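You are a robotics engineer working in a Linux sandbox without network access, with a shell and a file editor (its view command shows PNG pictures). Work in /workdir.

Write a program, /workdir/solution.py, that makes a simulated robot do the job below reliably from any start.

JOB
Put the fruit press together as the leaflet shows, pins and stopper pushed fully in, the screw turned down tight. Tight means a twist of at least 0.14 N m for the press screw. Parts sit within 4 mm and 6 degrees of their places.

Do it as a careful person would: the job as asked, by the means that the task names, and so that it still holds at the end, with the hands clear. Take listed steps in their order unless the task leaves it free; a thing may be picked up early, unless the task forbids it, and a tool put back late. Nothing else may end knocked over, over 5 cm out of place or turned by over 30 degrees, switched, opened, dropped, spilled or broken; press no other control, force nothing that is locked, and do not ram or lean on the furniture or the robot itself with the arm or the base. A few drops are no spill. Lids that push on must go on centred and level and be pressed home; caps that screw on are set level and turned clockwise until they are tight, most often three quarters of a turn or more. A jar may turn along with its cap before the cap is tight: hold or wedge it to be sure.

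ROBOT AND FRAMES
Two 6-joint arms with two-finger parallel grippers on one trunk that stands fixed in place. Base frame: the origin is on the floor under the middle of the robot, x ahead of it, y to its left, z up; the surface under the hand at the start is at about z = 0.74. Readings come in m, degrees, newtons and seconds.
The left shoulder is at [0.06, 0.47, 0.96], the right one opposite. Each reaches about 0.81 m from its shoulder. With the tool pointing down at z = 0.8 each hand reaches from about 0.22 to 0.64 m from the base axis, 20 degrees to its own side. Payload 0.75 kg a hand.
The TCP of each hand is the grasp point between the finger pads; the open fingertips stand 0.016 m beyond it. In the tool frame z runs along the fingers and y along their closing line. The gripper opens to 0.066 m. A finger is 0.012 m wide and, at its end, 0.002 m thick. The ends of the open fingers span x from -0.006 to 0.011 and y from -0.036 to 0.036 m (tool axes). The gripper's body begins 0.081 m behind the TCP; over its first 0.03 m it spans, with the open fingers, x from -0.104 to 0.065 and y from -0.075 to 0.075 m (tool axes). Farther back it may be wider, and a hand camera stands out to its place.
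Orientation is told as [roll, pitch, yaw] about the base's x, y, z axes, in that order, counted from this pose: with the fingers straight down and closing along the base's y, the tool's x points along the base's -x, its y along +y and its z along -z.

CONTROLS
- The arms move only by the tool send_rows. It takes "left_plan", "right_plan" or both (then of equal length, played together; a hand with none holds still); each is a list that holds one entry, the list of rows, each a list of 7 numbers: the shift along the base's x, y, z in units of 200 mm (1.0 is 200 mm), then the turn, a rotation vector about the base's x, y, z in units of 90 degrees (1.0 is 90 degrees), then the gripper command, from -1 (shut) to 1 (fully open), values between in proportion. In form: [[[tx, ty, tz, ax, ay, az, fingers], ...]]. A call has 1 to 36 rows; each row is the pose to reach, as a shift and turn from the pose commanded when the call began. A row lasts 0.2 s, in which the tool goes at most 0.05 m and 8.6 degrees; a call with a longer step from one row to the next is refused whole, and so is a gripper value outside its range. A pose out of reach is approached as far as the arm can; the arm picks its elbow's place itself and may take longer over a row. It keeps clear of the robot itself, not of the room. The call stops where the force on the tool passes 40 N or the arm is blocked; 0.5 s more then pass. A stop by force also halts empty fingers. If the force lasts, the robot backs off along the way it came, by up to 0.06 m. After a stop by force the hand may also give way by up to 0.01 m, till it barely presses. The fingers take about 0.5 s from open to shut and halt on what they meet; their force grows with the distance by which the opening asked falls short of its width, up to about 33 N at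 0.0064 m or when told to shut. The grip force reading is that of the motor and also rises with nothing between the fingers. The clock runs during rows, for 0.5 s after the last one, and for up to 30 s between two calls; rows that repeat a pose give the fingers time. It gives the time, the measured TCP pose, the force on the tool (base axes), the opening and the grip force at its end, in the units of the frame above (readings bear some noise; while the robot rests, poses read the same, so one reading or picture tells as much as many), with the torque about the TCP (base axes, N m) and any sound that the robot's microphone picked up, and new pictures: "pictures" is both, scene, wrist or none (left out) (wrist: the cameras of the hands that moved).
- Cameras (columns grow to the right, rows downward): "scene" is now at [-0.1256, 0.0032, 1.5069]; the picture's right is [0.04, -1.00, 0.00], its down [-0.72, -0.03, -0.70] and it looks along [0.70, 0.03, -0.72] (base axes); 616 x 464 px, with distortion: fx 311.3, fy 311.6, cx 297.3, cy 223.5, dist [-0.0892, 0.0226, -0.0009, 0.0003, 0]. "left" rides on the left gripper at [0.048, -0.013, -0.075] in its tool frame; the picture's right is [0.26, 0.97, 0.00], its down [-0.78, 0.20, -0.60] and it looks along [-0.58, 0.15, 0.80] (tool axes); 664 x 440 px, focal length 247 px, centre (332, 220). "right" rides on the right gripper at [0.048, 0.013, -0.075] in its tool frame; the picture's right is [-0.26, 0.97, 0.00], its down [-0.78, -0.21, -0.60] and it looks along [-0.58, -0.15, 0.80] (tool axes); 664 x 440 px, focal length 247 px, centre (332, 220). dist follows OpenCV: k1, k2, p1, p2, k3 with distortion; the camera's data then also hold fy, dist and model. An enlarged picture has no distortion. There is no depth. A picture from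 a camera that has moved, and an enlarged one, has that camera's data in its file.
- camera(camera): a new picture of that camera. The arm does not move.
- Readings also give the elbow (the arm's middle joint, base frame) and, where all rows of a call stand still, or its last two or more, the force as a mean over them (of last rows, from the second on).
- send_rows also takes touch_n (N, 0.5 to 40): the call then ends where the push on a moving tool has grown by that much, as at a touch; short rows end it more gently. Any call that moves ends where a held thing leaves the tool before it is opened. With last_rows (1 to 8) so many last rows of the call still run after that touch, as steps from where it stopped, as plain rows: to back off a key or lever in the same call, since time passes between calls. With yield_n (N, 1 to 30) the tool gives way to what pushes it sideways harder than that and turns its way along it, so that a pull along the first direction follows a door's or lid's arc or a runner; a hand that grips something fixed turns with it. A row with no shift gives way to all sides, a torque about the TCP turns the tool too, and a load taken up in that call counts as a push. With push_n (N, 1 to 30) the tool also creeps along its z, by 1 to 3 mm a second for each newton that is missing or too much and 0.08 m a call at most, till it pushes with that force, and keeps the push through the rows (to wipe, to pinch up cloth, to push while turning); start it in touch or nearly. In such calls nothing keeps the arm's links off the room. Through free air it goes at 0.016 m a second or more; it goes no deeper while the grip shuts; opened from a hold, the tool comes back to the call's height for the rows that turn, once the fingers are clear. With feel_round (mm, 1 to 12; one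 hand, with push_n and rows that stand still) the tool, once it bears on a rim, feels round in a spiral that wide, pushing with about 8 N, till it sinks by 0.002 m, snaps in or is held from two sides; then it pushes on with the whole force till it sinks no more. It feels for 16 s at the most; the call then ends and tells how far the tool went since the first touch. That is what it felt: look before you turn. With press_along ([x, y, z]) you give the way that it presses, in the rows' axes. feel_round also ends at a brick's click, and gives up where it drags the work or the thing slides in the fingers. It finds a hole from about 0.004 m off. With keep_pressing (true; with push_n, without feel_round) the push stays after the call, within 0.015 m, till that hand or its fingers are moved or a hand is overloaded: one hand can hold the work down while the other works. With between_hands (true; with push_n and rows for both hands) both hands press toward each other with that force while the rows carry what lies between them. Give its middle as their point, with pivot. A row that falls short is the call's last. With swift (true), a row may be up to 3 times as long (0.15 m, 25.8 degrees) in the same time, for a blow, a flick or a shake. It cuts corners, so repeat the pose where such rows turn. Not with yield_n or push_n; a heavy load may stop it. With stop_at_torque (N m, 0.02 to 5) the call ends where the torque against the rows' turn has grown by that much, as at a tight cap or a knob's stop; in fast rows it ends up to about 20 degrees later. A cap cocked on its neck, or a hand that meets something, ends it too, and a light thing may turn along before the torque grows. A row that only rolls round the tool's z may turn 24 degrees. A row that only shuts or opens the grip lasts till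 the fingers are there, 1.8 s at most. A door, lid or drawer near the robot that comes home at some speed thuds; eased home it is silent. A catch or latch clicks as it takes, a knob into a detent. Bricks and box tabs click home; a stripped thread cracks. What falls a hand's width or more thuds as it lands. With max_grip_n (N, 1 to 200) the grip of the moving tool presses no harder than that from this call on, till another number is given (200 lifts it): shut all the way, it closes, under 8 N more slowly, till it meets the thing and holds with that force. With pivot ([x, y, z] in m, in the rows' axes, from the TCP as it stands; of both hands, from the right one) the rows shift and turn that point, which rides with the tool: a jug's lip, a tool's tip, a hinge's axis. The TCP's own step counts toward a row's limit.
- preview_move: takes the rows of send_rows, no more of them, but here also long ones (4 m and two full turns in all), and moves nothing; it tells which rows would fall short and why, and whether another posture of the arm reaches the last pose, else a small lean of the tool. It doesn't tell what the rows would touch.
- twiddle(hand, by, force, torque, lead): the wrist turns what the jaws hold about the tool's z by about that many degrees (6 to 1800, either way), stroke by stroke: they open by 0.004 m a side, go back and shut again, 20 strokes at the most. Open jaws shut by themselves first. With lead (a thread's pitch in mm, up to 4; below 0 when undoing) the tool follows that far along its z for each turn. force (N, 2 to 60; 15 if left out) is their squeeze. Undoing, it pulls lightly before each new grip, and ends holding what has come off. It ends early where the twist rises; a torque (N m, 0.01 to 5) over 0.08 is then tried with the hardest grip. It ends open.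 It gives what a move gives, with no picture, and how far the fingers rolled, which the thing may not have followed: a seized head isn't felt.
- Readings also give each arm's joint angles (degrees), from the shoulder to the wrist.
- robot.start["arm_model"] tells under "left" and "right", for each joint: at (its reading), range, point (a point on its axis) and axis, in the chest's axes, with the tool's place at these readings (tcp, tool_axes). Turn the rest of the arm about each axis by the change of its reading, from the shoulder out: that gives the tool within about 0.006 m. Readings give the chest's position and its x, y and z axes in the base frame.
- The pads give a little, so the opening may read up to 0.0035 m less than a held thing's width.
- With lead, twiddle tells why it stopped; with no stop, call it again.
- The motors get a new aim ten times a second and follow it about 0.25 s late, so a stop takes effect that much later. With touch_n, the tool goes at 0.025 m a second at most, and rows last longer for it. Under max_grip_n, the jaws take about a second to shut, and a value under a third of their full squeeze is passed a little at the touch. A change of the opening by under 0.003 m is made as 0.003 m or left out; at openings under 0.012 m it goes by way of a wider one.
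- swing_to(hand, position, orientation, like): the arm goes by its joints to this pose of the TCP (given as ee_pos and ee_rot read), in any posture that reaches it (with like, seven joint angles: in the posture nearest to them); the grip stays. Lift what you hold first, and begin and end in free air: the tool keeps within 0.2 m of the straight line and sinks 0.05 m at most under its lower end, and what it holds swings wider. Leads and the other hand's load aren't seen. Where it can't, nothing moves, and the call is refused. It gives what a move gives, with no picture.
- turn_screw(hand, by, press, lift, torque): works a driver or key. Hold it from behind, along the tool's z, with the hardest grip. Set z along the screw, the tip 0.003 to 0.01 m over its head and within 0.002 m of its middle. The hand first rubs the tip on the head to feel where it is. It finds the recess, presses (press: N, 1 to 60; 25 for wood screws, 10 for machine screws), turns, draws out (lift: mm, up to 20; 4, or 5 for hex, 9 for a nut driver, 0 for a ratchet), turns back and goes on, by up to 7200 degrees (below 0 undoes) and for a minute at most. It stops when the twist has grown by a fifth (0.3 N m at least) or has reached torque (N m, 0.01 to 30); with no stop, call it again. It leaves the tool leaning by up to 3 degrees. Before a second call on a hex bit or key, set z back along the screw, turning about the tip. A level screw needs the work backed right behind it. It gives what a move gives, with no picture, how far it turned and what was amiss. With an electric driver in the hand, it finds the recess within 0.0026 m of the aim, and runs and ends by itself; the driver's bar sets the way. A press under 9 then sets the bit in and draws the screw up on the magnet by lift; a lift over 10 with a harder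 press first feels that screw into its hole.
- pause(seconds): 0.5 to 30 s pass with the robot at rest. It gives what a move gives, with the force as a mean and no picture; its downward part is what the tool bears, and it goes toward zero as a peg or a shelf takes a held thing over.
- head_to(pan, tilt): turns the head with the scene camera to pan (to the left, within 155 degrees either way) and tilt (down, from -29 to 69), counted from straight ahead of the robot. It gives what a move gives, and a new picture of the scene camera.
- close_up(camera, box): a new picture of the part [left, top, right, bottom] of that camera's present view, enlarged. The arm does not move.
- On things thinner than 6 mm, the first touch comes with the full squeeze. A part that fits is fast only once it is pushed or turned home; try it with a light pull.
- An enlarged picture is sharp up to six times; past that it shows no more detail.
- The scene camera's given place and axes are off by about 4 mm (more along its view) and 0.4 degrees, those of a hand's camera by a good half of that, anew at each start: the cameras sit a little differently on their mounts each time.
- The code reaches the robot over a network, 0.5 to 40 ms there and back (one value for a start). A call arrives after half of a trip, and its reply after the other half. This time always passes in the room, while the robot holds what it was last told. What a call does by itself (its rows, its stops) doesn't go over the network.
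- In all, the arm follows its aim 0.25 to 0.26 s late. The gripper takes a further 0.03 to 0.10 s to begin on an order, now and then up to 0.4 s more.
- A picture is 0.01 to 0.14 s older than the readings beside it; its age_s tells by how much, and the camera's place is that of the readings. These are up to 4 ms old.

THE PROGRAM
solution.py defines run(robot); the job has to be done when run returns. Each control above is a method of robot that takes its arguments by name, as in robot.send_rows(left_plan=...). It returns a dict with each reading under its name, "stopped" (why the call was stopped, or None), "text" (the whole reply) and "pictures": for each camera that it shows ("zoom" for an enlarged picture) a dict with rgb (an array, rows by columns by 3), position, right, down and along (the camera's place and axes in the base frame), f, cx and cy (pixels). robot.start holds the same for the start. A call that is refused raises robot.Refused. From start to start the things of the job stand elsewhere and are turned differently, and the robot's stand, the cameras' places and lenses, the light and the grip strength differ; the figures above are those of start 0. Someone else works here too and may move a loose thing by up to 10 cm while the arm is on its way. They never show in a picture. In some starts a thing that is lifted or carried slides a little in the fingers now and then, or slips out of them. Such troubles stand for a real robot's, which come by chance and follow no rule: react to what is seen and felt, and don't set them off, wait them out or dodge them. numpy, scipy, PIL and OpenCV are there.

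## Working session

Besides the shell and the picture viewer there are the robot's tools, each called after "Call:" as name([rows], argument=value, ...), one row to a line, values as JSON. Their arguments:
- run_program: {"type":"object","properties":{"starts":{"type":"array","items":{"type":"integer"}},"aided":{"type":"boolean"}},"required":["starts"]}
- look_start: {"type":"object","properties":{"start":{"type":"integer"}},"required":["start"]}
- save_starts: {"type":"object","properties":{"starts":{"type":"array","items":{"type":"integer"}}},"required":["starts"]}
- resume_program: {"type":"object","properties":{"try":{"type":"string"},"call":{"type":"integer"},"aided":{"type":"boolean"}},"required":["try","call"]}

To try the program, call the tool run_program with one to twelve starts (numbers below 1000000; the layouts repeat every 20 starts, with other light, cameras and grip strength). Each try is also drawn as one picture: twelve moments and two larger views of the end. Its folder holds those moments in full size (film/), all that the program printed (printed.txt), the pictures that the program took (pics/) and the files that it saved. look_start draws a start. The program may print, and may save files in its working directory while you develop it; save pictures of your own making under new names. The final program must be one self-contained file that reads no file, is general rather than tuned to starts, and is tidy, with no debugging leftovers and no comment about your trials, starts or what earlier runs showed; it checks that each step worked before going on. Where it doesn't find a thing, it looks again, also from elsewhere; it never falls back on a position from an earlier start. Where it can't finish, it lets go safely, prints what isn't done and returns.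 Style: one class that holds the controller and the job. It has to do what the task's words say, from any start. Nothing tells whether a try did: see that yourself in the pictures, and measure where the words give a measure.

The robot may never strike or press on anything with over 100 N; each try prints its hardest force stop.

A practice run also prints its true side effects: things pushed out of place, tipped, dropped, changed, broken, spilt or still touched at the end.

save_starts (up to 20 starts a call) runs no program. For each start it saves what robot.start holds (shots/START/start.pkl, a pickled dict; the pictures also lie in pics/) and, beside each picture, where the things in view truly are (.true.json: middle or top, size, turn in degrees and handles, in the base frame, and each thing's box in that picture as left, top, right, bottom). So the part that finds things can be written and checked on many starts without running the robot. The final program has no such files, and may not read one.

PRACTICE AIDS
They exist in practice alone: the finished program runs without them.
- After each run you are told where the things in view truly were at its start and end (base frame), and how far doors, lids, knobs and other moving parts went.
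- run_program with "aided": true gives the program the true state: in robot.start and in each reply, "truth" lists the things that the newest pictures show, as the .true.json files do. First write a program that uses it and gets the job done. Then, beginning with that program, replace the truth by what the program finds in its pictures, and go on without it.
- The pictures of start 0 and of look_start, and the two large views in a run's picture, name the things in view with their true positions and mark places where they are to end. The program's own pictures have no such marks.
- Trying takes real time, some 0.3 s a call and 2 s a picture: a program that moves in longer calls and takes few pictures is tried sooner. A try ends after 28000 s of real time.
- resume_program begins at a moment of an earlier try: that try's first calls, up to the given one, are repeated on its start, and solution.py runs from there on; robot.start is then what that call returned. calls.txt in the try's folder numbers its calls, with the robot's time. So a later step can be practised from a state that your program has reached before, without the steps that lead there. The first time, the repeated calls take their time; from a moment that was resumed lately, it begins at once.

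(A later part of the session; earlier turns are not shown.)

Call:
run_program(starts=[65,66,67,68,69,70,71,72,73,74,75,76])

```text
start 65: the program ran to its end; ended at 1624 s after 884 calls; force stops 0; side effects: none; picture: runs/051_start65/film.png
truly, at the start (base frame, m): basket stave middle [0.6, 0.441, 0.801], turned -90.0 degrees; basket stave middle [0.6, 0.377, 0.801], turned -90.0 degrees; basket stave middle [0.6, 0.313, 0.801], turned -90.0 degrees; basket stave middle [0.6, 0.249, 0.801], turned -90.0 degrees; basket stave middle [0.66, 0.441, 0.801], turned -90.0 degrees; basket stave middle [0.66, 0.377, 0.801], turned -90.0 degrees; basket stave middle [0.66, 0.313, 0.801], turned -90.0 degrees; basket stave middle [0.66, 0.249, 0.801], turned -90.0 degrees; wide black hoop middle [0.391, 0.148, 0.753], turned -109.0 degrees; narrow bright hoop middle [0.414, 0.398, 0.748], turned -128.0 degrees; press plunger middle [0.44, -0.134, 0.807], turned -71.0 degrees; thrust cap middle [0.475, -0.252, 0.75], turned -108.0 degrees; press yoke middle [0.565, -0.385, 0.856], turned 0.0 degrees; yoke pin middle [0.601, -0.213, 0.761], turned -90.0 degrees; yoke pin middle [0.601, -0.255, 0.761], turned -90.0 degrees; spout stopper middle [0.601, -0.297, 0.761], turned -90.0 degrees
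truly, at the end (base frame, m): basket stave middle [0.562, -0.006, 0.821], turned 157.0 degrees; basket stave middle [0.528, 0.074, 0.821], turned 67.0 degrees; basket stave middle [0.529, 0.026, 0.821], turned 112.0 degrees; basket stave middle [0.642, 0.073, 0.822], turned -67.0 degrees; basket stave middle [0.608, 0.107, 0.821], turned -22.0 degrees; basket stave middle [0.562, 0.106, 0.821], turned 22.0 degrees; basket stave middle [0.641, 0.027, 0.822], turned -111.0 degrees; basket stave middle [0.608, -0.007, 0.822], turned -157.0 degrees; wide black hoop middle [0.585, 0.05, 0.789], turned -50.0 degrees; narrow bright hoop middle [0.584, 0.05, 0.86], turned 52.0 degrees; press plunger middle [0.587, 0.052, 0.843], turned -57.0 degrees; thrust cap middle [0.588, 0.052, 0.909], turned -5.0 degrees; press yoke middle [0.584, 0.051, 0.876], turned 90.0 degrees; yoke pin middle [0.572, -0.048, 0.799], turned -89.0 degrees; yoke pin middle [0.572, 0.148, 0.799], turned -107.0 degrees; spout stopper middle [0.433, 0.05, 0.771], turned -90.0 degrees
The press is put together.

start 66: the program ran to its end; ended at 1478 s after 844 calls; force stops 0; side effects: none; picture: runs/051_start66/film.png
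truly, at the start (base frame, m): basket stave middle [0.6, 0.441, 0.801], turned -90.0 degrees; basket stave middle [0.6, 0.377, 0.801], turned -90.0 degrees; basket stave middle [0.6, 0.313, 0.801], turned -90.0 degrees; basket stave middle [0.6, 0.249, 0.801], turned -90.0 degrees; basket stave middle [0.66, 0.441, 0.801], turned -90.0 degrees; basket stave middle [0.66, 0.377, 0.801], turned -90.0 degrees; basket stave middle [0.66, 0.313, 0.801], turned -90.0 degrees; basket stave middle [0.66, 0.249, 0.801], turned -90.0 degrees; wide black hoop middle [0.453, 0.244, 0.753], turned -114.0 degrees; narrow bright hoop middle [0.405, 0.447, 0.748], turned -79.0 degrees; press plunger middle [0.402, -0.109, 0.807], turned -103.0 degrees; thrust cap middle [0.391, -0.292, 0.75], turned -67.0 degrees; press yoke middle [0.565, -0.385, 0.856], turned 0.0 degrees; yoke pin middle [0.601, -0.213, 0.761], turned -90.0 degrees; yoke pin middle [0.601, -0.255, 0.761], turned -90.0 degrees; spout stopper middle [0.601, -0.297, 0.761], turned -90.0 degrees
truly, at the end (base frame, m): basket stave middle [0.562, -0.006, 0.821], turned 157.0 degrees; basket stave middle [0.529, 0.073, 0.822], turned 67.0 degrees; basket stave middle [0.528, 0.026, 0.821], turned 113.0 degrees; basket stave middle [0.641, 0.073, 0.822], turned -67.0 degrees; basket stave middle [0.609, 0.106, 0.821], turned -23.0 degrees; basket stave middle [0.561, 0.106, 0.821], turned 23.0 degrees; basket stave middle [0.642, 0.027, 0.822], turned -113.0 degrees; basket stave middle [0.608, -0.006, 0.821], turned -157.0 degrees; wide black hoop middle [0.585, 0.049, 0.789], turned -69.0 degrees; narrow bright hoop middle [0.584, 0.049, 0.86], turned -79.0 degrees; press plunger middle [0.586, 0.051, 0.843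], turned -73.0 degrees; thrust cap middle [0.585, 0.051, 0.909], turned 37.0 degrees; press yoke middle [0.584, 0.051, 0.876], turned 90.0 degrees; yoke pin middle [0.572, -0.047, 0.799], turned -92.0 degrees; yoke pin middle [0.572, 0.148, 0.799], turned -94.0 degrees; spout stopper middle [0.433, 0.05, 0.772], turned -90.0 degrees
The press is put together.

start 67: the program ran to its end; ended at 1535 s after 902 calls; force stops 0; side effects: none; picture: runs/051_start67/film.png
truly, at the start (base frame, m): basket stave middle [0.6, 0.441, 0.801], turned -90.0 degrees; basket stave middle [0.6, 0.377, 0.801], turned -90.0 degrees; basket stave middle [0.6, 0.313, 0.801], turned -90.0 degrees; basket stave middle [0.6, 0.249, 0.801], turned -90.0 degrees; basket stave middle [0.66, 0.441, 0.801], turned -90.0 degrees; basket stave middle [0.66, 0.377, 0.801], turned -90.0 degrees; basket stave middle [0.66, 0.313, 0.801], turned -90.0 degrees; basket stave middle [0.66, 0.249, 0.801], turned -90.0 degrees; wide black hoop middle [0.398, 0.287, 0.753], turned -85.0 degrees; narrow bright hoop middle [0.397, 0.482, 0.748], turned -84.0 degrees; press plunger middle [0.458, -0.126, 0.807], turned -78.0 degrees; thrust cap middle [0.505, -0.229, 0.75], turned -108.0 degrees; press yoke middle [0.565, -0.385, 0.856], turned 0.0 degrees; yoke pin middle [0.601, -0.213, 0.761], turned -90.0 degrees; yoke pin middle [0.601, -0.255, 0.761], turned -90.0 degrees; spout stopper middle [0.601, -0.297, 0.761], turned -90.0 degrees
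truly, at the end (base frame, m): basket stave middle [0.562, -0.007, 0.821], turned 158.0 degrees; basket stave middle [0.529, 0.073, 0.821], turned 68.0 degrees; basket stave middle [0.64, 0.073, 0.822], turned -67.0 degrees; basket stave middle [0.609, 0.106, 0.822], turned -23.0 degrees; basket stave middle [0.529, 0.026, 0.821], turned 113.0 degrees; basket stave middle [0.562, 0.106, 0.821], turned 23.0 degrees; basket stave middle [0.641, 0.027, 0.822], turned -113.0 degrees; basket stave middle [0.608, -0.006, 0.821], turned -158.0 degrees; wide black hoop middle [0.586, 0.051, 0.789], turned 111.0 degrees; narrow bright hoop middle [0.584, 0.05, 0.86], turned 173.0 degrees; press plunger middle [0.584, 0.05, 0.843], turned -75.0 degrees; thrust cap middle [0.585, 0.05, 0.909], turned -10.0 degrees; press yoke middle [0.585, 0.051, 0.876], turned 90.0 degrees; yoke pin middle [0.572, -0.047, 0.799], turned -92.0 degrees; yoke pin middle [0.572, 0.148, 0.799], turned -94.0 degrees; spout stopper middle [0.433, 0.05, 0.772], turned -90.0 degrees
Mishap: the plunger has slipped out of the fingers.
Mishap: the cap cannot be put in its place as it is held.
Mishap: the cap has slipped out of the fingers.
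The press is put together.

start 68: the program ran to its end; ended at 1565 s after 889 calls; force stops 0; side effects: none; picture: runs/051_start68/film.png
truly, at the start (base frame, m): basket stave middle [0.6, 0.441, 0.801], turned -90.0 degrees; basket stave middle [0.6, 0.377, 0.801], turned -90.0 degrees; basket stave middle [0.6, 0.313, 0.801], turned -90.0 degrees; basket stave middle [0.6, 0.249, 0.801], turned -90.0 degrees; basket stave middle [0.66, 0.441, 0.801], turned -90.0 degrees; basket stave middle [0.66, 0.377, 0.801], turned -90.0 degrees; basket stave middle [0.66, 0.313, 0.801], turned -90.0 degrees; basket stave middle [0.66, 0.249, 0.801], turned -90.0 degrees; wide black hoop middle [0.442, 0.295, 0.753], turned -88.0 degrees; narrow bright hoop middle [0.459, 0.478, 0.748], turned -92.0 degrees; press plunger middle [0.426, -0.099, 0.807], turned -71.0 degrees; thrust cap middle [0.401, -0.294, 0.75], turned -120.0 degrees; press yoke middle [0.565, -0.385, 0.856], turned 0.0 degrees; yoke pin middle [0.601, -0.213, 0.761], turned -90.0 degrees; yoke pin middle [0.601, -0.255, 0.761], turned -90.0 degrees; spout stopper middle [0.601, -0.297, 0.761], turned -90.0 degrees
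truly, at the end (base frame, m): basket stave middle [0.562, -0.006, 0.821], turned 157.0 degrees; basket stave middle [0.528, 0.073, 0.821], turned 68.0 degrees; basket stave middle [0.529, 0.026, 0.821], turned 113.0 degrees; basket stave middle [0.641, 0.073, 0.821], turned -68.0 degrees; basket stave middle [0.609, 0.106, 0.821], turned -23.0 degrees; basket stave middle [0.562, 0.107, 0.821], turned 23.0 degrees; basket stave middle [0.641, 0.027, 0.821], turned -111.0 degrees; basket stave middle [0.608, -0.007, 0.821], turned -158.0 degrees; wide black hoop middle [0.585, 0.049, 0.789], turned 92.0 degrees; narrow bright hoop middle [0.584, 0.05, 0.86], turned 117.0 degrees; press plunger middle [0.584, 0.051, 0.843], turned -41.0 degrees; thrust cap middle [0.584, 0.051, 0.909], turned 28.0 degrees; press yoke middle [0.585, 0.051, 0.876], turned 90.0 degrees; yoke pin middle [0.572, -0.047, 0.799], turned -88.0 degrees; yoke pin middle [0.572, 0.148, 0.799], turned -95.0 degrees; spout stopper middle [0.433, 0.05, 0.772], turned -90.0 degrees
The press is put together.

start 69: the program ran to its end; ended at 1538 s after 883 calls; force stops 0; side effects: none; picture: runs/051_start69/film.png
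truly, at the start (base frame, m): basket stave middle [0.6, 0.441, 0.801], turned -90.0 degrees; basket stave middle [0.6, 0.377, 0.801], turned -90.0 degrees; basket stave middle [0.6, 0.313, 0.801], turned -90.0 degrees; basket stave middle [0.6, 0.249, 0.801], turned -90.0 degrees; basket stave middle [0.66, 0.441, 0.801], turned -90.0 degrees; basket stave middle [0.66, 0.377, 0.801], turned -90.0 degrees; basket stave middle [0.66, 0.313, 0.801], turned -90.0 degrees; basket stave middle [0.66, 0.249, 0.801], turned -90.0 degrees; wide black hoop middle [0.358, 0.153, 0.753], turned -84.0 degrees; narrow bright hoop middle [0.439, 0.429, 0.748], turned -69.0 degrees; press plunger middle [0.422, -0.172, 0.807], turned -80.0 degrees; thrust cap middle [0.475, -0.295, 0.75], turned -107.0 degrees; press yoke middle [0.565, -0.385, 0.856], turned 0.0 degrees; yoke pin middle [0.601, -0.213, 0.761], turned -90.0 degrees; yoke pin middle [0.601, -0.255, 0.761], turned -90.0 degrees; spout stopper middle [0.601, -0.297, 0.761], turned -90.0 degrees
truly, at the end (base frame, m): basket stave middle [0.561, -0.007, 0.822], turned 158.0 degrees; basket stave middle [0.529, 0.074, 0.821], turned 68.0 degrees; basket stave middle [0.528, 0.026, 0.822], turned 113.0 degrees; basket stave middle [0.641, 0.073, 0.821], turned -67.0 degrees; basket stave middle [0.608, 0.107, 0.821], turned -22.0 degrees; basket stave middle [0.561, 0.106, 0.821], turned 22.0 degrees; basket stave middle [0.609, -0.006, 0.821], turned -156.0 degrees; basket stave middle [0.641, 0.027, 0.821], turned -112.0 degrees; wide black hoop middle [0.585, 0.05, 0.789], turned -23.0 degrees; narrow bright hoop middle [0.584, 0.05, 0.86], turned -69.0 degrees; press plunger middle [0.583, 0.048, 0.843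], turned -156.0 degrees; thrust cap middle [0.584, 0.048, 0.909], turned -8.0 degrees; press yoke middle [0.585, 0.051, 0.876], turned 90.0 degrees; yoke pin middle [0.572, -0.048, 0.799], turned -89.0 degrees; yoke pin middle [0.572, 0.148, 0.799], turned -91.0 degrees; spout stopper middle [0.433, 0.05, 0.772], turned -90.0 degrees
Mishap: the fingers have missed the stave 0.
The press is put together.

start 70: the program ran to its end; ended at 2578 s after 1249 calls; force stops 0; side effects: none; picture: runs/051_start70/film.png
truly, at the start (base frame, m): basket stave middle [0.6, 0.441, 0.801], turned -90.0 degrees; basket stave middle [0.6, 0.377, 0.801], turned -90.0 degrees; basket stave middle [0.6, 0.313, 0.801], turned -90.0 degrees; basket stave middle [0.6, 0.249, 0.801], turned -90.0 degrees; basket stave middle [0.66, 0.441, 0.801], turned -90.0 degrees; basket stave middle [0.66, 0.377, 0.801], turned -90.0 degrees; basket stave middle [0.66, 0.313, 0.801], turned -90.0 degrees; basket stave middle [0.66, 0.249, 0.801], turned -90.0 degrees; wide black hoop middle [0.424, 0.27, 0.753], turned -93.0 degrees; narrow bright hoop middle [0.36, 0.468, 0.748], turned -67.0 degrees; press plunger middle [0.347, -0.051, 0.807], turned -50.0 degrees; thrust cap middle [0.534, -0.256, 0.75], turned -57.0 degrees; press yoke middle [0.565, -0.385, 0.856], turned 0.0 degrees; yoke pin middle [0.601, -0.213, 0.761], turned -90.0 degrees; yoke pin middle [0.601, -0.255, 0.761], turned -90.0 degrees; spout stopper middle [0.601, -0.297, 0.761], turned -90.0 degrees
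truly, at the end (base frame, m): basket stave middle [0.562, -0.007, 0.821], turned 158.0 degrees; basket stave middle [0.53, 0.073, 0.822], turned 67.0 degrees; basket stave middle [0.562, 0.106, 0.821], turned 22.0 degrees; basket stave middle [0.641, 0.073, 0.821], turned -67.0 degrees; basket stave middle [0.529, 0.027, 0.821], turned 113.0 degrees; basket stave middle [0.609, 0.106, 0.822], turned -22.0 degrees; basket stave middle [0.641, 0.026, 0.821], turned -112.0 degrees; basket stave middle [0.609, -0.007, 0.821], turned -157.0 degrees; wide black hoop middle [0.585, 0.049, 0.789], turned 87.0 degrees; narrow bright hoop middle [0.585, 0.049, 0.86], turned -171.0 degrees; press plunger middle [0.586, 0.05, 0.843], turned -110.0 degrees; thrust cap middle [0.586, 0.051, 0.909], turned 35.0 degrees; press yoke middle [0.585, 0.05, 0.876], turned 90.0 degrees; yoke pin middle [0.572, -0.047, 0.799], turned -89.0 degrees; yoke pin middle [0.605, -0.255, 0.761], turned -91.0 degrees; spout stopper middle [0.601, -0.297, 0.761], turned -90.0 degrees
Mishap: the cap has slipped out of the fingers.
Mishap: the pin 1 has slipped out of the fingers.
Mishap: the pin 1 is not found.
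Mishap: the pin 1 is not found.
Mishap: the pin 1 is not found.
Mishap: the pin 1 is not found.
Mishap: the pin 1 is not found.
Mishap: the pin 1 is not found.
Mishap: the pin 1 is not found.
Mishap: the pin 1 is not found.
Mishap: the pin 1 is not found.
Not done: pin 1, screw, stopper, tightening the screw

start 71: the program ran to its end; ended at 1655 s after 943 calls; force stops 0; side effects: none; picture: runs/051_start71/film.png
truly, at the start (base frame, m): basket stave middle [0.6, 0.441, 0.801], turned -90.0 degrees; basket stave middle [0.6, 0.377, 0.801], turned -90.0 degrees; basket stave middle [0.6, 0.313, 0.801], turned -90.0 degrees; basket stave middle [0.6, 0.249, 0.801], turned -90.0 degrees; basket stave middle [0.66, 0.441, 0.801], turned -90.0 degrees; basket stave middle [0.66, 0.377, 0.801], turned -90.0 degrees; basket stave middle [0.66, 0.313, 0.801], turned -90.0 degrees; basket stave middle [0.66, 0.249, 0.801], turned -90.0 degrees; wide black hoop middle [0.41, 0.212, 0.753], turned -105.0 degrees; narrow bright hoop middle [0.482, 0.414, 0.748], turned -73.0 degrees; press plunger middle [0.439, -0.105, 0.807], turned -106.0 degrees; thrust cap middle [0.461, -0.329, 0.75], turned -98.0 degrees; press yoke middle [0.565, -0.385, 0.856], turned 0.0 degrees; yoke pin middle [0.597, -0.214, 0.761], turned -84.0 degrees; yoke pin middle [0.601, -0.255, 0.761], turned -90.0 degrees; spout stopper middle [0.601, -0.297, 0.761], turned -90.0 degrees
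truly, at the end (base frame, m): basket stave middle [0.562, -0.006, 0.821], turned 157.0 degrees; basket stave middle [0.528, 0.074, 0.821], turned 67.0 degrees; basket stave middle [0.529, 0.027, 0.821], turned 113.0 degrees; basket stave middle [0.642, 0.073, 0.822], turned -67.0 degrees; basket stave middle [0.609, 0.107, 0.821], turned -23.0 degrees; basket stave middle [0.562, 0.107, 0.821], turned 23.0 degrees; basket stave middle [0.642, 0.027, 0.821], turned -112.0 degrees; basket stave middle [0.608, -0.006, 0.821], turned -158.0 degrees; wide black hoop middle [0.585, 0.051, 0.789], turned -58.0 degrees; narrow bright hoop middle [0.585, 0.05, 0.86], turned 169.0 degrees; press plunger middle [0.586, 0.05, 0.843], turned -75.0 degrees; thrust cap middle [0.586, 0.051, 0.909], turned 34.0 degrees; press yoke middle [0.584, 0.051, 0.876], turned 90.0 degrees; yoke pin middle [0.572, -0.047, 0.799], turned -85.0 degrees; yoke pin middle [0.572, 0.148, 0.799], turned -91.0 degrees; spout stopper middle [0.433, 0.05, 0.772], turned -90.0 degrees
Mishap: the narrow hoop is not where it was.
Mishap: the narrow hoop has slipped out of the fingers.
The press is put together.

start 72: the program ran to its end; ended at 2562 s after 1277 calls; force stops 0; side effects: none; picture: runs/051_start72/film.png
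truly, at the start (base frame, m): basket stave middle [0.6, 0.441, 0.801], turned -90.0 degrees; basket stave middle [0.6, 0.377, 0.801], turned -90.0 degrees; basket stave middle [0.6, 0.313, 0.801], turned -90.0 degrees; basket stave middle [0.6, 0.249, 0.801], turned -90.0 degrees; basket stave middle [0.66, 0.441, 0.801], turned -90.0 degrees; basket stave middle [0.66, 0.377, 0.801], turned -90.0 degrees; basket stave middle [0.66, 0.313, 0.801], turned -90.0 degrees; basket stave middle [0.66, 0.249, 0.801], turned -90.0 degrees; wide black hoop middle [0.404, 0.164, 0.753], turned -80.0 degrees; narrow bright hoop middle [0.348, 0.368, 0.748], turned -85.0 degrees; press plunger middle [0.341, -0.113, 0.807], turned -94.0 degrees; thrust cap middle [0.517, -0.208, 0.75], turned -65.0 degrees; press yoke middle [0.565, -0.385, 0.856], turned 0.0 degrees; yoke pin middle [0.601, -0.213, 0.761], turned -90.0 degrees; yoke pin middle [0.601, -0.255, 0.761], turned -90.0 degrees; spout stopper middle [0.601, -0.297, 0.761], turned -90.0 degrees
truly, at the end (base frame, m): basket stave middle [0.561, -0.007, 0.821], turned 158.0 degrees; basket stave middle [0.528, 0.073, 0.822], turned 69.0 degrees; basket stave middle [0.562, 0.107, 0.821], turned 22.0 degrees; basket stave middle [0.641, 0.074, 0.821], turned -68.0 degrees; basket stave middle [0.528, 0.026, 0.821], turned 113.0 degrees; basket stave middle [0.608, 0.106, 0.821], turned -22.0 degrees; basket stave middle [0.641, 0.027, 0.821], turned -113.0 degrees; basket stave middle [0.608, -0.006, 0.821], turned -157.0 degrees; wide black hoop middle [0.585, 0.05, 0.789], turned -25.0 degrees; narrow bright hoop middle [0.585, 0.05, 0.86], turned 171.0 degrees; press plunger middle [0.585, 0.051, 0.843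], turned -49.0 degrees; thrust cap middle [0.585, 0.051, 0.909], turned 10.0 degrees; press yoke middle [0.584, 0.051, 0.876], turned 90.0 degrees; yoke pin middle [0.572, -0.048, 0.799], turned -89.0 degrees; yoke pin middle [0.572, 0.148, 0.799], turned -92.0 degrees; spout stopper middle [0.432, 0.05, 0.772], turned -89.0 degrees
Mishap: the pin 1 is not where it was.
Mishap: the pin 1 is not found.
Mishap: the pin 1 is not found.
Mishap: the pin 1 is not found.
Mishap: the pin 1 is not found.
Mishap: the pin 1 is not found.
The press is put together.

start 73: the program ran to its end; ended at 1499 s after 857 calls; force stops 0; side effects: none; picture: runs/051_start73/film.png
truly, at the start (base frame, m): basket stave middle [0.6, 0.441, 0.801], turned -90.0 degrees; basket stave middle [0.6, 0.377, 0.801], turned -90.0 degrees; basket stave middle [0.6, 0.313, 0.801], turned -90.0 degrees; basket stave middle [0.6, 0.249, 0.801], turned -90.0 degrees; basket stave middle [0.66, 0.441, 0.801], turned -90.0 degrees; basket stave middle [0.66, 0.377, 0.801], turned -90.0 degrees; basket stave middle [0.66, 0.313, 0.801], turned -90.0 degrees; basket stave middle [0.66, 0.249, 0.801], turned -90.0 degrees; wide black hoop middle [0.392, 0.257, 0.753], turned -85.0 degrees; narrow bright hoop middle [0.37, 0.434, 0.748], turned -82.0 degrees; press plunger middle [0.502, -0.147, 0.807], turned -90.0 degrees; thrust cap middle [0.419, -0.257, 0.75], turned -53.0 degrees; press yoke middle [0.565, -0.385, 0.856], turned 0.0 degrees; yoke pin middle [0.601, -0.213, 0.761], turned -90.0 degrees; yoke pin middle [0.601, -0.255, 0.761], turned -90.0 degrees; spout stopper middle [0.601, -0.297, 0.761], turned -90.0 degrees
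truly, at the end (base frame, m): basket stave middle [0.529, 0.074, 0.822], turned 67.0 degrees; basket stave middle [0.562, -0.007, 0.821], turned 157.0 degrees; basket stave middle [0.641, 0.073, 0.822], turned -67.0 degrees; basket stave middle [0.562, 0.107, 0.822], turned 23.0 degrees; basket stave middle [0.528, 0.027, 0.822], turned 113.0 degrees; basket stave middle [0.609, 0.106, 0.822], turned -22.0 degrees; basket stave middle [0.641, 0.027, 0.822], turned -112.0 degrees; basket stave middle [0.608, -0.006, 0.821], turned -157.0 degrees; wide black hoop middle [0.585, 0.05, 0.789], turned 97.0 degrees; narrow bright hoop middle [0.584, 0.049, 0.86], turned 173.0 degrees; press plunger middle [0.586, 0.051, 0.843], turned -29.0 degrees; thrust cap middle [0.586, 0.051, 0.909], turned 52.0 degrees; press yoke middle [0.586, 0.051, 0.876], turned 90.0 degrees; yoke pin middle [0.572, -0.048, 0.799], turned -89.0 degrees; yoke pin middle [0.572, 0.148, 0.799], turned -95.0 degrees; spout stopper middle [0.433, 0.05, 0.772], turned -89.0 degrees
Mishap: the fingers have missed the stave 4.
The press is put together.

start 74: the program ran to its end; ended at 1899 s after 703 calls; force stops 0; side effects: none; picture: runs/051_start74/film.png
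truly, at the start (base frame, m): basket stave middle [0.6, 0.441, 0.801], turned -90.0 degrees; basket stave middle [0.6, 0.377, 0.801], turned -90.0 degrees; basket stave middle [0.6, 0.313, 0.801], turned -90.0 degrees; basket stave middle [0.6, 0.249, 0.801], turned -90.0 degrees; basket stave middle [0.66, 0.441, 0.801], turned -90.0 degrees; basket stave middle [0.66, 0.377, 0.801], turned -90.0 degrees; basket stave middle [0.66, 0.313, 0.801], turned -90.0 degrees; basket stave middle [0.66, 0.249, 0.801], turned -90.0 degrees; wide black hoop middle [0.383, 0.175, 0.753], turned -108.0 degrees; narrow bright hoop middle [0.407, 0.381, 0.748], turned -100.0 degrees; press plunger middle [0.398, -0.124, 0.807], turned -109.0 degrees; thrust cap middle [0.498, -0.247, 0.75], turned -78.0 degrees; press yoke middle [0.565, -0.385, 0.856], turned 0.0 degrees; yoke pin middle [0.602, -0.196, 0.755], turned -91.0 degrees; yoke pin middle [0.601, -0.255, 0.761], turned -90.0 degrees; spout stopper middle [0.601, -0.297, 0.761], turned -90.0 degrees
truly, at the end (base frame, m): basket stave middle [0.6, 0.441, 0.801], turned -90.0 degrees; basket stave middle [0.6, 0.377, 0.801], turned -90.0 degrees; basket stave middle [0.6, 0.313, 0.801], turned -90.0 degrees; basket stave middle [0.6, 0.249, 0.801], turned -90.0 degrees; basket stave middle [0.66, 0.441, 0.801], turned -90.0 degrees; basket stave middle [0.66, 0.377, 0.801], turned -90.0 degrees; basket stave middle [0.66, 0.313, 0.801], turned -90.0 degrees; basket stave middle [0.66, 0.249, 0.801], turned -90.0 degrees; wide black hoop middle [0.383, 0.175, 0.753], turned -108.0 degrees; narrow bright hoop middle [0.407, 0.381, 0.748], turned -100.0 degrees; press plunger middle [0.398, -0.124, 0.807], turned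 -109.0 degrees; thrust cap middle [0.498, -0.247, 0.75], turned -78.0 degrees; press yoke middle [0.565, -0.385, 0.856], turned 0.0 degrees; yoke pin middle [0.602, -0.196, 0.755], turned -91.0 degrees; yoke pin middle [0.601, -0.255, 0.761], turned -90.0 degrees; spout stopper middle [0.601, -0.297, 0.761], turned -90.0 degrees
Mishap: the pin 0 is not found.
Mishap: the pin 0 is not found.
Mishap: the pin 0 is not found.
Mishap: the pin 0 is not found.
Mishap: the pin 0 is not found.
Mishap: the pin 0 is not found.
Mishap: the pin 0 is not found.
Mishap: the pin 0 is not found.
Mishap: the pin 0 is not found.
Mishap: the pin 0 is not found.
Not done: stave 0, stave 1, stave 2, stave 3, stave 4, stave 5, stave 6, stave 7, wide hoop, narrow hoop, plunger, cap, yoke, pin 0, pin 1, screw, stopper, tightening the screw

start 75: the program ran to its end; ended at 3192 s after 963 calls; force stops 0; side effects: none; picture: runs/051_start75/film.png
truly, at the start (base frame, m): basket stave middle [0.6, 0.441, 0.801], turned -90.0 degrees; basket stave middle [0.6, 0.377, 0.801], turned -90.0 degrees; basket stave middle [0.6, 0.313, 0.801], turned -90.0 degrees; basket stave middle [0.6, 0.249, 0.801], turned -90.0 degrees; basket stave middle [0.66, 0.441, 0.801], turned -90.0 degrees; basket stave middle [0.66, 0.377, 0.801], turned -90.0 degrees; basket stave middle [0.66, 0.313, 0.801], turned -90.0 degrees; basket stave middle [0.66, 0.249, 0.801], turned -90.0 degrees; wide black hoop middle [0.391, 0.154, 0.753], turned -115.0 degrees; narrow bright hoop middle [0.457, 0.437, 0.748], turned -70.0 degrees; press plunger middle [0.368, -0.134, 0.807], turned -80.0 degrees; thrust cap middle [0.44, -0.271, 0.75], turned -88.0 degrees; press yoke middle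 [0.565, -0.385, 0.856], turned 0.0 degrees; yoke pin middle [0.599, -0.212, 0.761], turned -93.0 degrees; yoke pin middle [0.601, -0.255, 0.761], turned -90.0 degrees; spout stopper middle [0.601, -0.297, 0.761], turned -90.0 degrees
truly, at the end (base frame, m): basket stave middle [0.562, -0.007, 0.821], turned 157.0 degrees; basket stave middle [0.555, 0.06, 0.821], turned 66.0 degrees; basket stave middle [0.856, -0.132, 0.759], turned 94.0 degrees; basket stave middle [0.646, 0.063, 0.824], turned -68.0 degrees; basket stave middle [0.537, 0.03, 0.822], turned 113.0 degrees; basket stave middle [0.623, 0.098, 0.824], turned -23.0 degrees; basket stave middle [0.633, 0.029, 0.822], turned -112.0 degrees; basket stave middle [0.608, -0.006, 0.821], turned -157.0 degrees; wide black hoop middle [0.586, 0.05, 0.789], turned -56.0 degrees; narrow bright hoop middle [0.457, 0.437, 0.748], turned -70.0 degrees; press plunger middle [0.368, -0.134, 0.807], turned -80.0 degrees; thrust cap middle [0.44, -0.271, 0.75], turned -88.0 degrees; press yoke middle [0.565, -0.385, 0.856], turned 0.0 degrees; yoke pin middle [0.599, -0.212, 0.761], turned -93.0 degrees; yoke pin middle [0.601, -0.255, 0.761], turned -90.0 degrees; spout stopper middle [0.601, -0.297, 0.761], turned -90.0 degrees
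Mishap: the stave 2 is not found.
Mishap: the stave 2 is not found.
Mishap: the stave 2 is not found.
Mishap: the stave 2 is not found.
Mishap: the stave 2 is not found.
Mishap: the stave 2 is not found.
Mishap: the stave 2 is not found.
Mishap: the stave 2 is not found.
Mishap: the stave 2 is not found.
Mishap: the stave 2 is not found.
Not done: narrow hoop, plunger, cap, yoke, pin 0, pin 1, screw, stopper, tightening the screw

start 76: the program ran to its end; ended at 1598 s after 903 calls; force stops 0; side effects: none; picture: runs/051_start76/film.png
truly, at the start (base frame, m): basket stave middle [0.6, 0.441, 0.801], turned -90.0 degrees; basket stave middle [0.6, 0.377, 0.801], turned -90.0 degrees; basket stave middle [0.6, 0.313, 0.801], turned -90.0 degrees; basket stave middle [0.6, 0.249, 0.801], turned -90.0 degrees; basket stave middle [0.66, 0.441, 0.801], turned -90.0 degrees; basket stave middle [0.66, 0.377, 0.801], turned -90.0 degrees; basket stave middle [0.66, 0.313, 0.801], turned -90.0 degrees; basket stave middle [0.66, 0.249, 0.801], turned -90.0 degrees; wide black hoop middle [0.365, 0.21, 0.753], turned -83.0 degrees; narrow bright hoop middle [0.448, 0.41, 0.748], turned -58.0 degrees; press plunger middle [0.37, -0.094, 0.807], turned -119.0 degrees; thrust cap middle [0.521, -0.264, 0.75], turned -105.0 degrees; press yoke middle [0.565, -0.385, 0.856], turned 0.0 degrees; yoke pin middle [0.602, -0.172, 0.749], turned 81.0 degrees; yoke pin middle [0.601, -0.255, 0.761], turned -90.0 degrees; spout stopper middle [0.601, -0.297, 0.761], turned -90.0 degrees
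truly, at the end (base frame, m): basket stave middle [0.562, -0.006, 0.821], turned 157.0 degrees; basket stave middle [0.528, 0.074, 0.821], turned 67.0 degrees; basket stave middle [0.562, 0.107, 0.821], turned 22.0 degrees; basket stave middle [0.641, 0.074, 0.821], turned -68.0 degrees; basket stave middle [0.529, 0.027, 0.821], turned 112.0 degrees; basket stave middle [0.609, 0.107, 0.821], turned -24.0 degrees; basket stave middle [0.642, 0.027, 0.821], turned -112.0 degrees; basket stave middle [0.608, -0.007, 0.821], turned -158.0 degrees; wide black hoop middle [0.585, 0.051, 0.789], turned 97.0 degrees; narrow bright hoop middle [0.584, 0.05, 0.86], turned -163.0 degrees; press plunger middle [0.587, 0.05, 0.843], turned -43.0 degrees; thrust cap middle [0.586, 0.05, 0.909], turned -45.0 degrees; press yoke middle [0.584, 0.051, 0.876], turned 90.0 degrees; yoke pin middle [0.572, -0.047, 0.799], turned 95.0 degrees; yoke pin middle [0.572, 0.148, 0.799], turned -92.0 degrees; spout stopper middle [0.433, 0.05, 0.772], turned -90.0 degrees
The press is put together.
```

```bash
cd /workdir && ls runs/051_start75 && head -c 1500 runs/051_start75/calls.txt && sed -n 300,304p runs/051_start75/calls.txt | cut -c1-600 && ls runs/051_start75/pics | sed -n 100,106p && cat runs/051_start75/pics/$(ls runs/051_start75/pics | grep json | sed -n 50p); df -h /workdir | tail -1
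```

```text
calls.txt
film
film.png
pics
printed.txt
solution.py
1 1.8 s send_rows
2 3.0 s swing_to
3 4.8 s send_rows
4 7.4 s swing_to
5 8.5 s head_to
6 8.5 s close_up
7 8.6 s close_up
8 8.6 s close_up
9 38.7 s close_up
10 38.7 s close_up
11 38.8 s close_up
12 38.9 s close_up
13 38.9 s close_up
14 39.0 s close_up
15 39.0 s close_up
16 39.1 s close_up
17 39.1 s close_up
18 45.9 s send_rows
19 47.0 s send_rows
20 47.0 s camera
21 50.6 s send_rows
22 52.0 s send_rows
23 52.0 s camera
24 56.2 s send_rows
25 57.5 s send_rows
26 57.6 s camera
27 61.7 s send_rows
28 61.7 s camera
29 68.3 s send_rows
30 74.7 s send_rows
31 75.8 s send_rows
32 75.9 s camera
33 79.1 s send_rows
34 80.5 s send_rows
35 80.5 s camera
36 84.2 s send_rows
37 85.5 s send_rows
38 85.5 s camera
39 89.7 s send_rows
40 89.7 s camera
41 96.6 s send_rows
42 96.6 s close_up
43 96.6 s close_up
44 96.7 s close_up
45 113.4 s send_rows
46 113.5 s camera
47 113.5 s close_up
48 116.4 s send_rows
49 117.7 s send_rows
50 119.5 s send_rows
51 121.4 s send_rows
52 121.4 s camera
53 121.5 s close_up
54 127.2 s send_rows
55 127.2 s camera
56 127.3 s close_up
57 127.3 s camera
58 127.8 s close_up
59 130.8 s send_rows
60 130.8 s camera
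61 130.8 s close_up
62 130.9 s close_up
63 133.9 s send_rows
64 135.2 s send_rows
65 136.6 s send_rows
66 138.3 s send_rows
67 139.9 s send_rows
68 139.9 s camera
69 139.9 s close_up
70 140.0 s close_up
71 142.4 s send_rows
72 145.0 s send_rows
73 145.1 s camera
74 145.1 s close_up
75 145.2 s close_up
76 155.9 s send_rows
77 155.9 s camera
78 155.9 s close_up
7300 477.6 s camera
301 477.6 s close_up
302 477.6 s close_up
303 480.6 s send_rows
304 481.9 s send_rows
1004_zoom.png
1005_zoom.json
1005_zoom.png
1006_zoom.json
1006_zoom.png
1007_zoom.json
1007_zoom.png
{"position": [0.2058, -0.6067, 1.189], "right": [-0.7596, 0.6495, 0.0351], "down": [0.4949, 0.5421, 0.6791], "along": [0.4221, 0.5333, -0.7332], "f": 606.8, "cx": 162.2, "cy": 56.1, "age_s": 0.039}/dev/vda        252G   15G   67G  19% /
```

View /workdir/runs/051_start75/film.png

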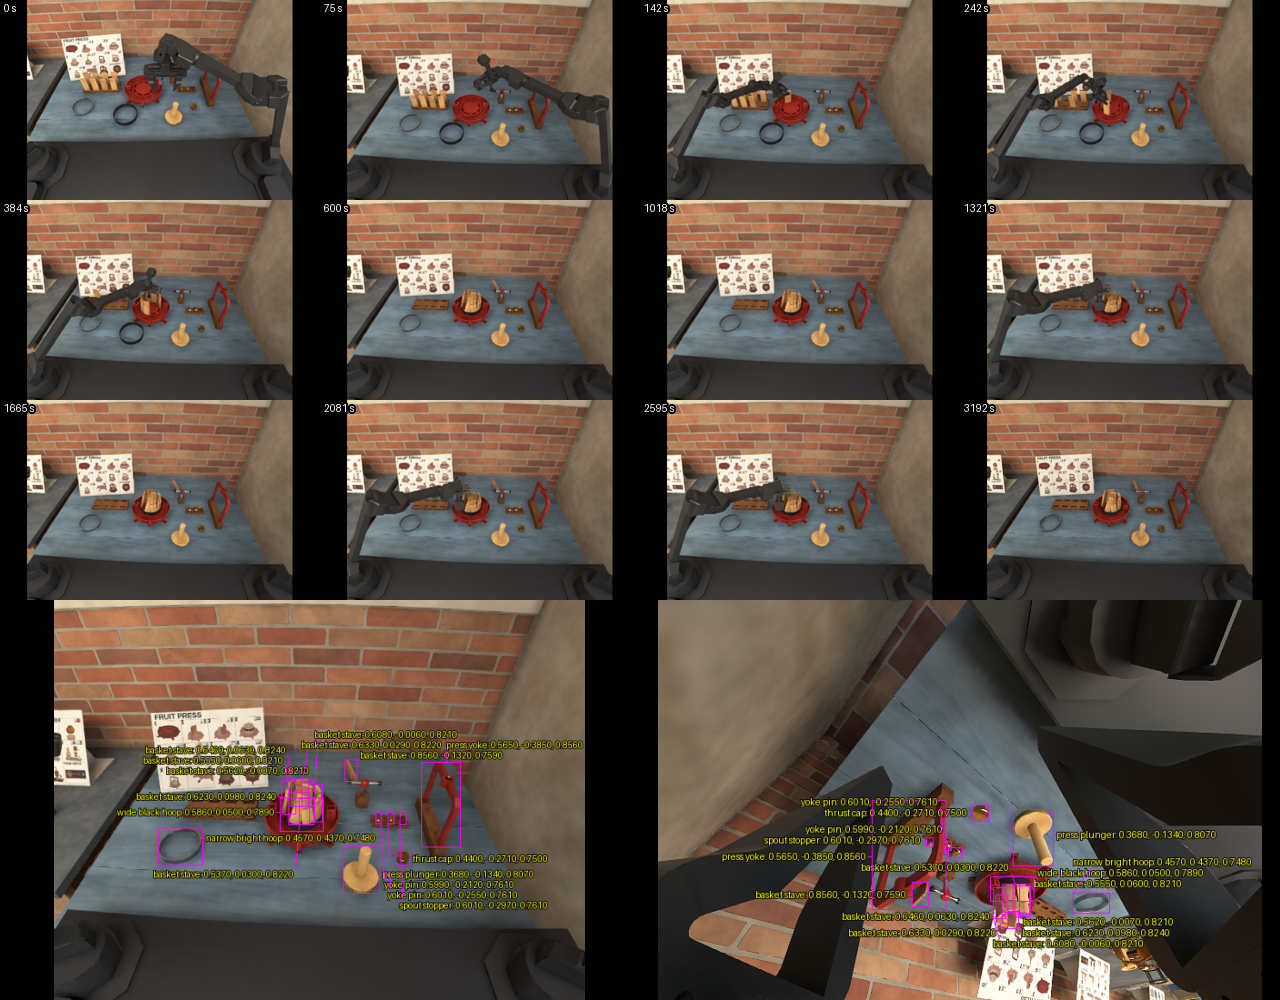

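```bash
cd /workdir && cat cp.py; awk '$2>490 && $2<640' runs/051_start75/calls.txt | awk '{printf "%s:%s:%s  ", $1,$2,substr($4,1,4)}'; ls runs/051_start75/pics | grep png | awk -F_ '$1>=325 && $1<=400' | tr '\n' ' '
```

```text
"""sheet of a run's raw pictures by call number range: cp.py RUN cols scale a b [step] [camfilter]"""
import sys,glob,os,numpy as np,cv2
from PIL import Image
from dv import sheet
run,cols,sc,a,b=sys.argv[1],int(sys.argv[2]),float(sys.argv[3]),int(sys.argv[4]),int(sys.argv[5]); step=int(sys.argv[6]) if len(sys.argv)>6 else 1
calls=[l.split() for l in open(f'runs/{run}/calls.txt')]
ns=[(int(c[0]),c[1]) for c in calls if c[3] in('camera','close_up','head_to')]
fs=sorted([f for f in glob.glob(f'runs/{run}/pics/*.png') if int(os.path.basename(f).split('_')[0])>0],key=lambda f:int(os.path.basename(f).split('_')[0]))
ims=[]
for (n,t),f in zip(ns,fs):
    if a<=n<=b and (len(sys.argv)<8 or sys.argv[7] in f):
        im=cv2.resize(np.array(Image.open(f).convert('RGB')),None,fx=sc,fy=sc,interpolation=cv2.INTER_AREA); cv2.putText(im,f'{n} {t}s',(4,14),0,.5,(0,255,255),1); ims.append(im)
print(len(ns),len(fs),len(ims[::step])); sheet(ims[::step],cols)
308:490.3:send  309:491.9:send  310:491.9:came  311:491.9:clos  312:492.0:clos  313:494.8:send  314:497.5:send  315:497.6:came  316:497.6:clos  317:497.7:clos  318:504.5:send  319:506.5:send  320:506.5:clos  321:506.6:clos  322:506.6:clos  323:506.9:clos  324:506.9:came  325:507.3:clos  326:507.7:clos  327:521.1:send  328:521.2:came  329:521.2:clos  330:524.3:send  331:525.7:send  332:527.4:send  333:529.2:send  334:530.9:send  335:530.9:came  336:531.0:clos  337:538.0:send  338:538.0:came  339:538.1:clos  340:538.1:clos  341:542.1:send  342:542.1:came  343:542.1:clos  344:542.2:clos  345:545.5:send  346:546.9:send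  347:548.2:send  348:550.0:send  349:551.5:send  350:551.5:came  351:551.5:clos  352:551.6:clos  353:554.5:send  354:557.2:send  355:557.2:came  356:557.3:clos  357:557.3:clos  358:564.4:send  359:564.4:clos  360:564.4:clos  361:564.5:clos  362:564.8:clos  363:564.8:came  364:565.2:clos  365:565.6:clos  366:566.3:clos  367:566.4:clos  368:566.8:clos  369:569.8:clos  370:576.6:send  371:576.6:came  372:576.9:clos  373:577.0:clos  374:577.0:clos  375:585.0:send  376:585.0:clos  377:585.0:came  378:585.4:clos  379:585.7:clos  380:586.4:clos  381:586.4:clos  382:586.8:clos  383:591.5:clos  384:591.6:clos  385:592.0:clos  386:600.2:clos  387:600.2:clos  388:600.7:clos  389:630.8:clos  390:630.8:clos  391:631.1:clos  392:637.1:clos  393:637.1:clos  394:637.6:clos  326_left.png 327_zoom.png 330_left.png 331_zoom.png 332_zoom.png 335_left.png 336_zoom.png 337_zoom.png 345_left.png 346_zoom.png 347_zoom.png 350_left.png 351_zoom.png 352_zoom.png 356_zoom.png 357_zoom.png 358_zoom.png 359_zoom.png 360_left.png 361_zoom.png 362_zoom.png 364_left.png 365_zoom.png 371_left.png 372_zoom.png 375_left.png 376_zoom.png 377_zoom.png 379_left.png 380_zoom.png 381_zoom.png 387_left.png 388_zoom.png 389_zoom.png 392_left.png 393_zoom.png 394_zoom.png 396_zoom.png 397_zoom.png 398_zoom.png 399_zoom.png 400_left.png 
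```

```bash
cd /workdir && python cp.py 051_start75 4 0.6 338 368
```

```text
698 698 22
```

View /workdir/tmp/m.png

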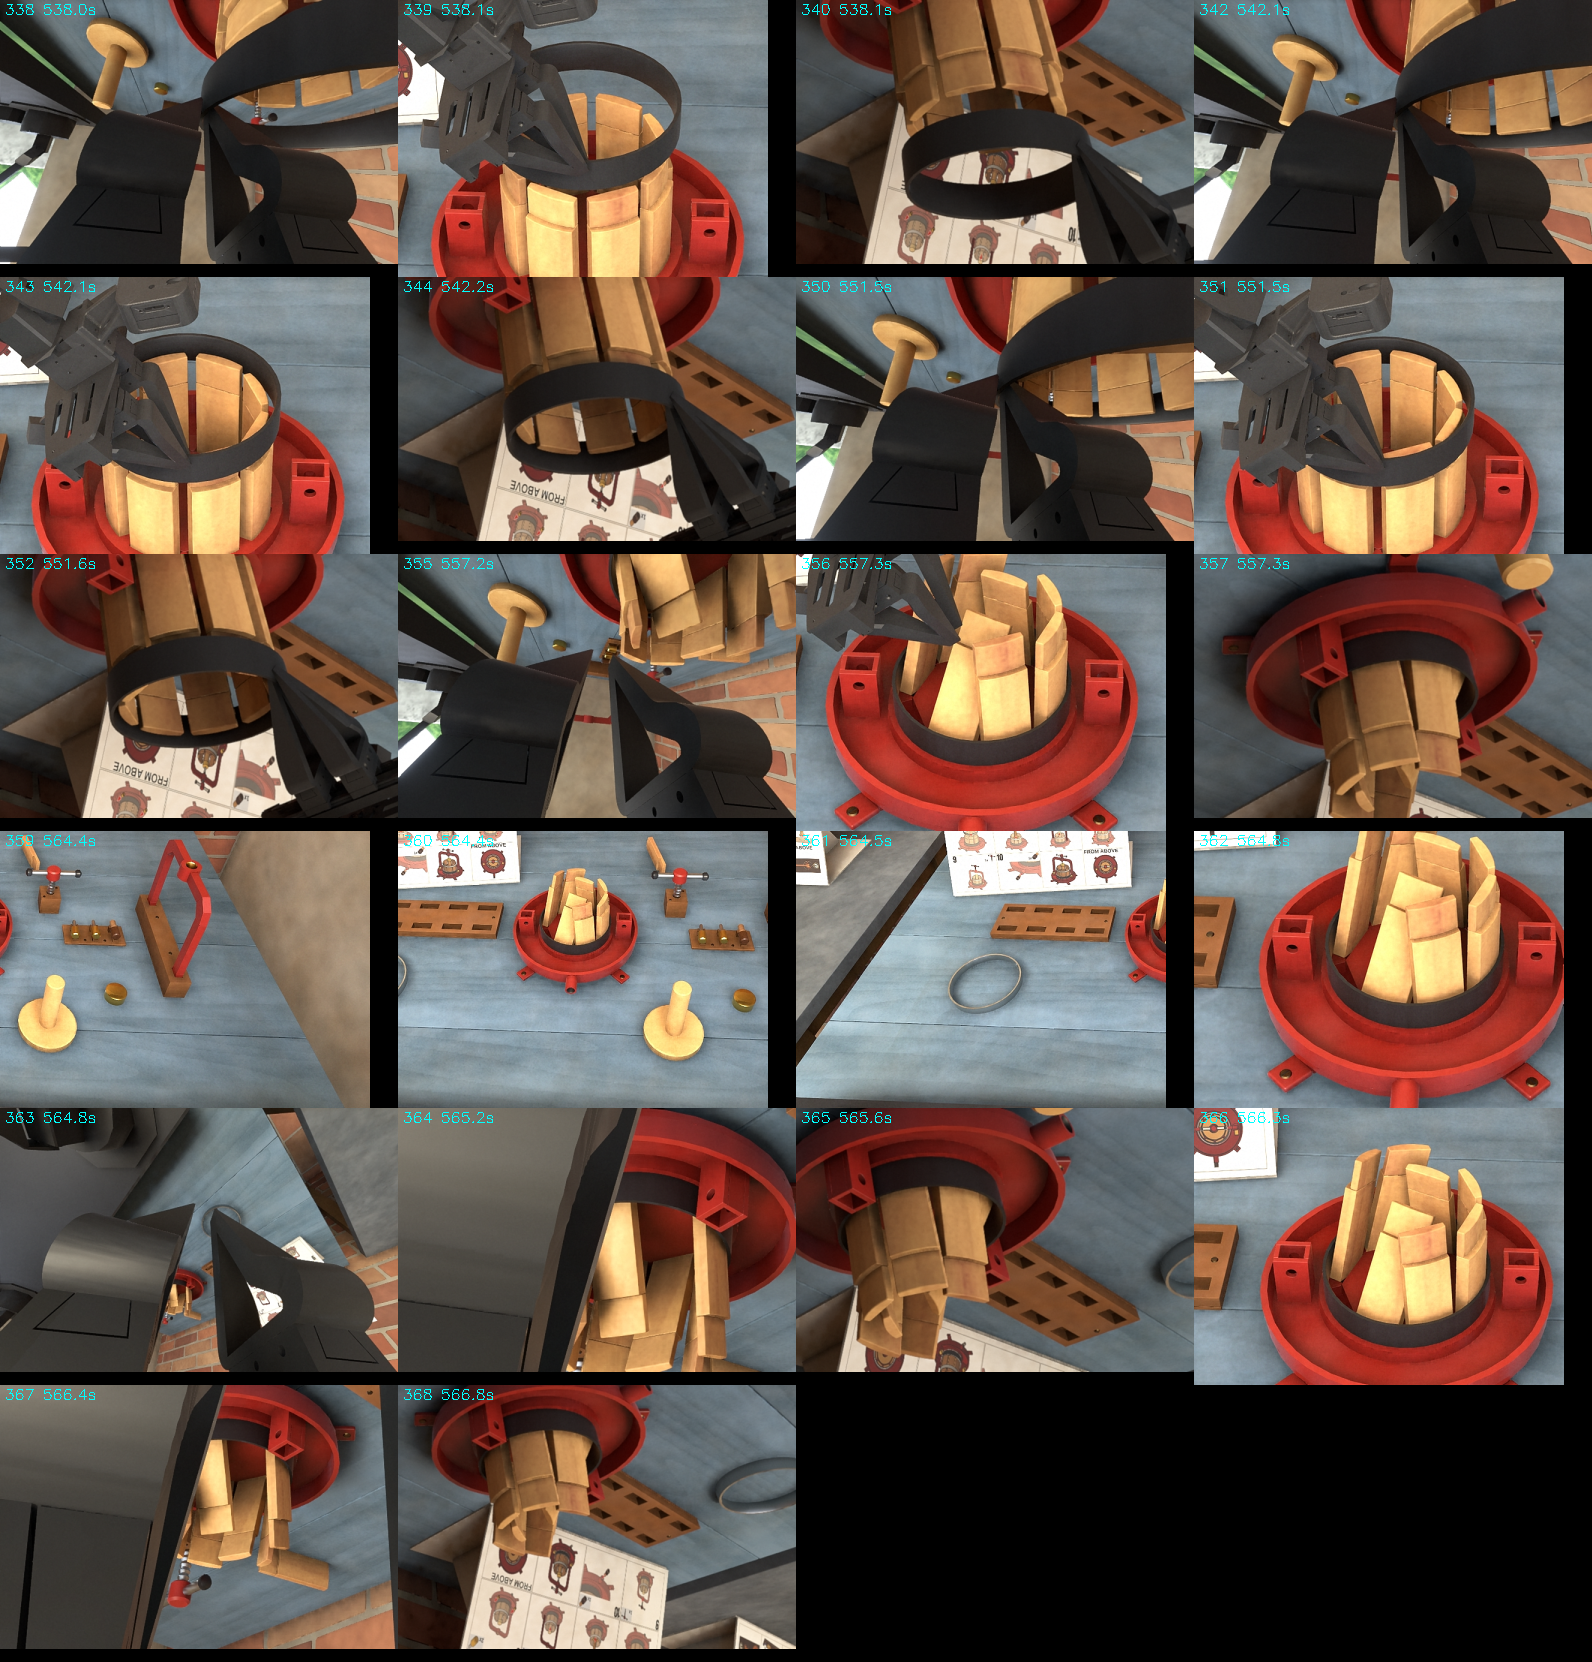

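```bash
cd /workdir && for d in runs/04[3-7]_* ; do f=$d/out.txt; [ -f $f ] || f=$d/printed.txt; echo -n "$(basename $d) "; awk '/>> wide hoop/{h=$0} / in /{l=$0} /seat wide hoop/&&!s{s=1; print l} /MARK wide hoop/{m=1} m&&/leans/{print "      " $0; exit}' $f | tr '\n' ' ' | cut -c1-170; echo; done
```

```text
043_start45 
044_start53 
045_start53 341 in -10.0 [ 0.3  0.7  7.9 -0.1  0.4  0.3]       360 leans [ -0.12  -0.13   0.43   0.16  -0.01 -10.35  -0.18   0.15] 

046_start54 559 in -10.0 [0.  2.2 9.5 0.2 0.2 0.4]       581 leans [ 0.46 -9.97 -1.35  0.33 -8.84  0.29  0.    0.16] 

046_start55 396 in -10.0 [ 0.8  1.3 10.   0.2  0.3  0.6]       431 leans [ 0.25 -9.91  0.11 -4.78 -0.17  0.13 -9.92  0.04] 

046_start56 348 in -10.0 [ 0.1  0.2  9.3 -0.   0.4  0.5]       364 leans [-0.    0.14  0.43 -9.84 -0.11  0.41 -0.19  0.19] 

046_start57 336 in -10.0 [-0.  -0.4 10.5 -0.2  0.  -0.2]       349 leans [ 0.27  0.05  0.4   0.37  0.17  0.18 -0.03  0.25] 

046_start58 328 in -10.0 [-1.8  2.3  3.6  0.4  0.7  0.2]       350 leans [  0.29   0.16 -11.55  -8.09  -0.07  -1.54   0.11   0.2 ] 

046_start59 348 in -10.0 [-0.3  0.2  7.8  0.1  0.4  0.1]       364 leans [ 0.23  0.1  -0.88  0.2  -0.21  0.27  0.02 -9.18] 

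046_start60 358 in -10.0 [-0.3  0.9  7.2  0.4  0.5  0.4]       387 leans [-0.71  0.28 -3.89 -7.68 -0.03 -9.66  0.23 -0.08] 

046_start61 377 in -10.0 [0.1 0.7 7.  0.  0.3 0.2]       396 leans [  0.06   0.06 -10.15   0.29  -0.09   0.45  -9.45  -0.03] 

047_start30 343 in -10.0 [-0.5  1.   7.9 -0.1  0.3  0.3]       362 leans [ 0.1   0.01 -1.72 -9.31 -9.89  0.53  0.5   0.13] 

047_start40 
047_start41 333 in -10.0 [-0.7  0.6  7.6  0.1  0.5  0.3]       355 leans [ 0.14 -5.43 -9.18  0.16  0.05  0.18 -9.25  0.51] 

047_start43 332 in -10.0 [-1.3  1.1  6.2  0.3  0.4  0.5]       354 leans [ 0.15  0.05 -9.78  0.17  0.04 -8.86 -0.04  0.1 ] 

047_start49 413 in -10.0 [-1.   1.7  9.5  0.4  0.  -0.1]       432 leans [ 0.35 -6.17  0.24  0.19  0.13  0.06 -9.91  0.23] 

047_start62 368 in -10.0 [-1.2  0.1  7.8 -0.2  0.6  0.1]       384 leans [-0.74 -0.04 -9.89  0.06 -0.02  0.11  0.25  0.05] 

047_start63 325 in -10.0 [ 0.7 -1.2 10.  -0.3  0.2  0.3]       347 leans [ 0.42  0.14 -2.68 -9.95 -6.    0.38 -0.19  0.19] 

047_start64 396 in -10.0 [ 0.1 -0.2  9.4  0.   0.1  0.2]       415 leans [ -4.58   0.05 -10.52   0.1   -9.75   0.45  -0.01   0.68] 
```

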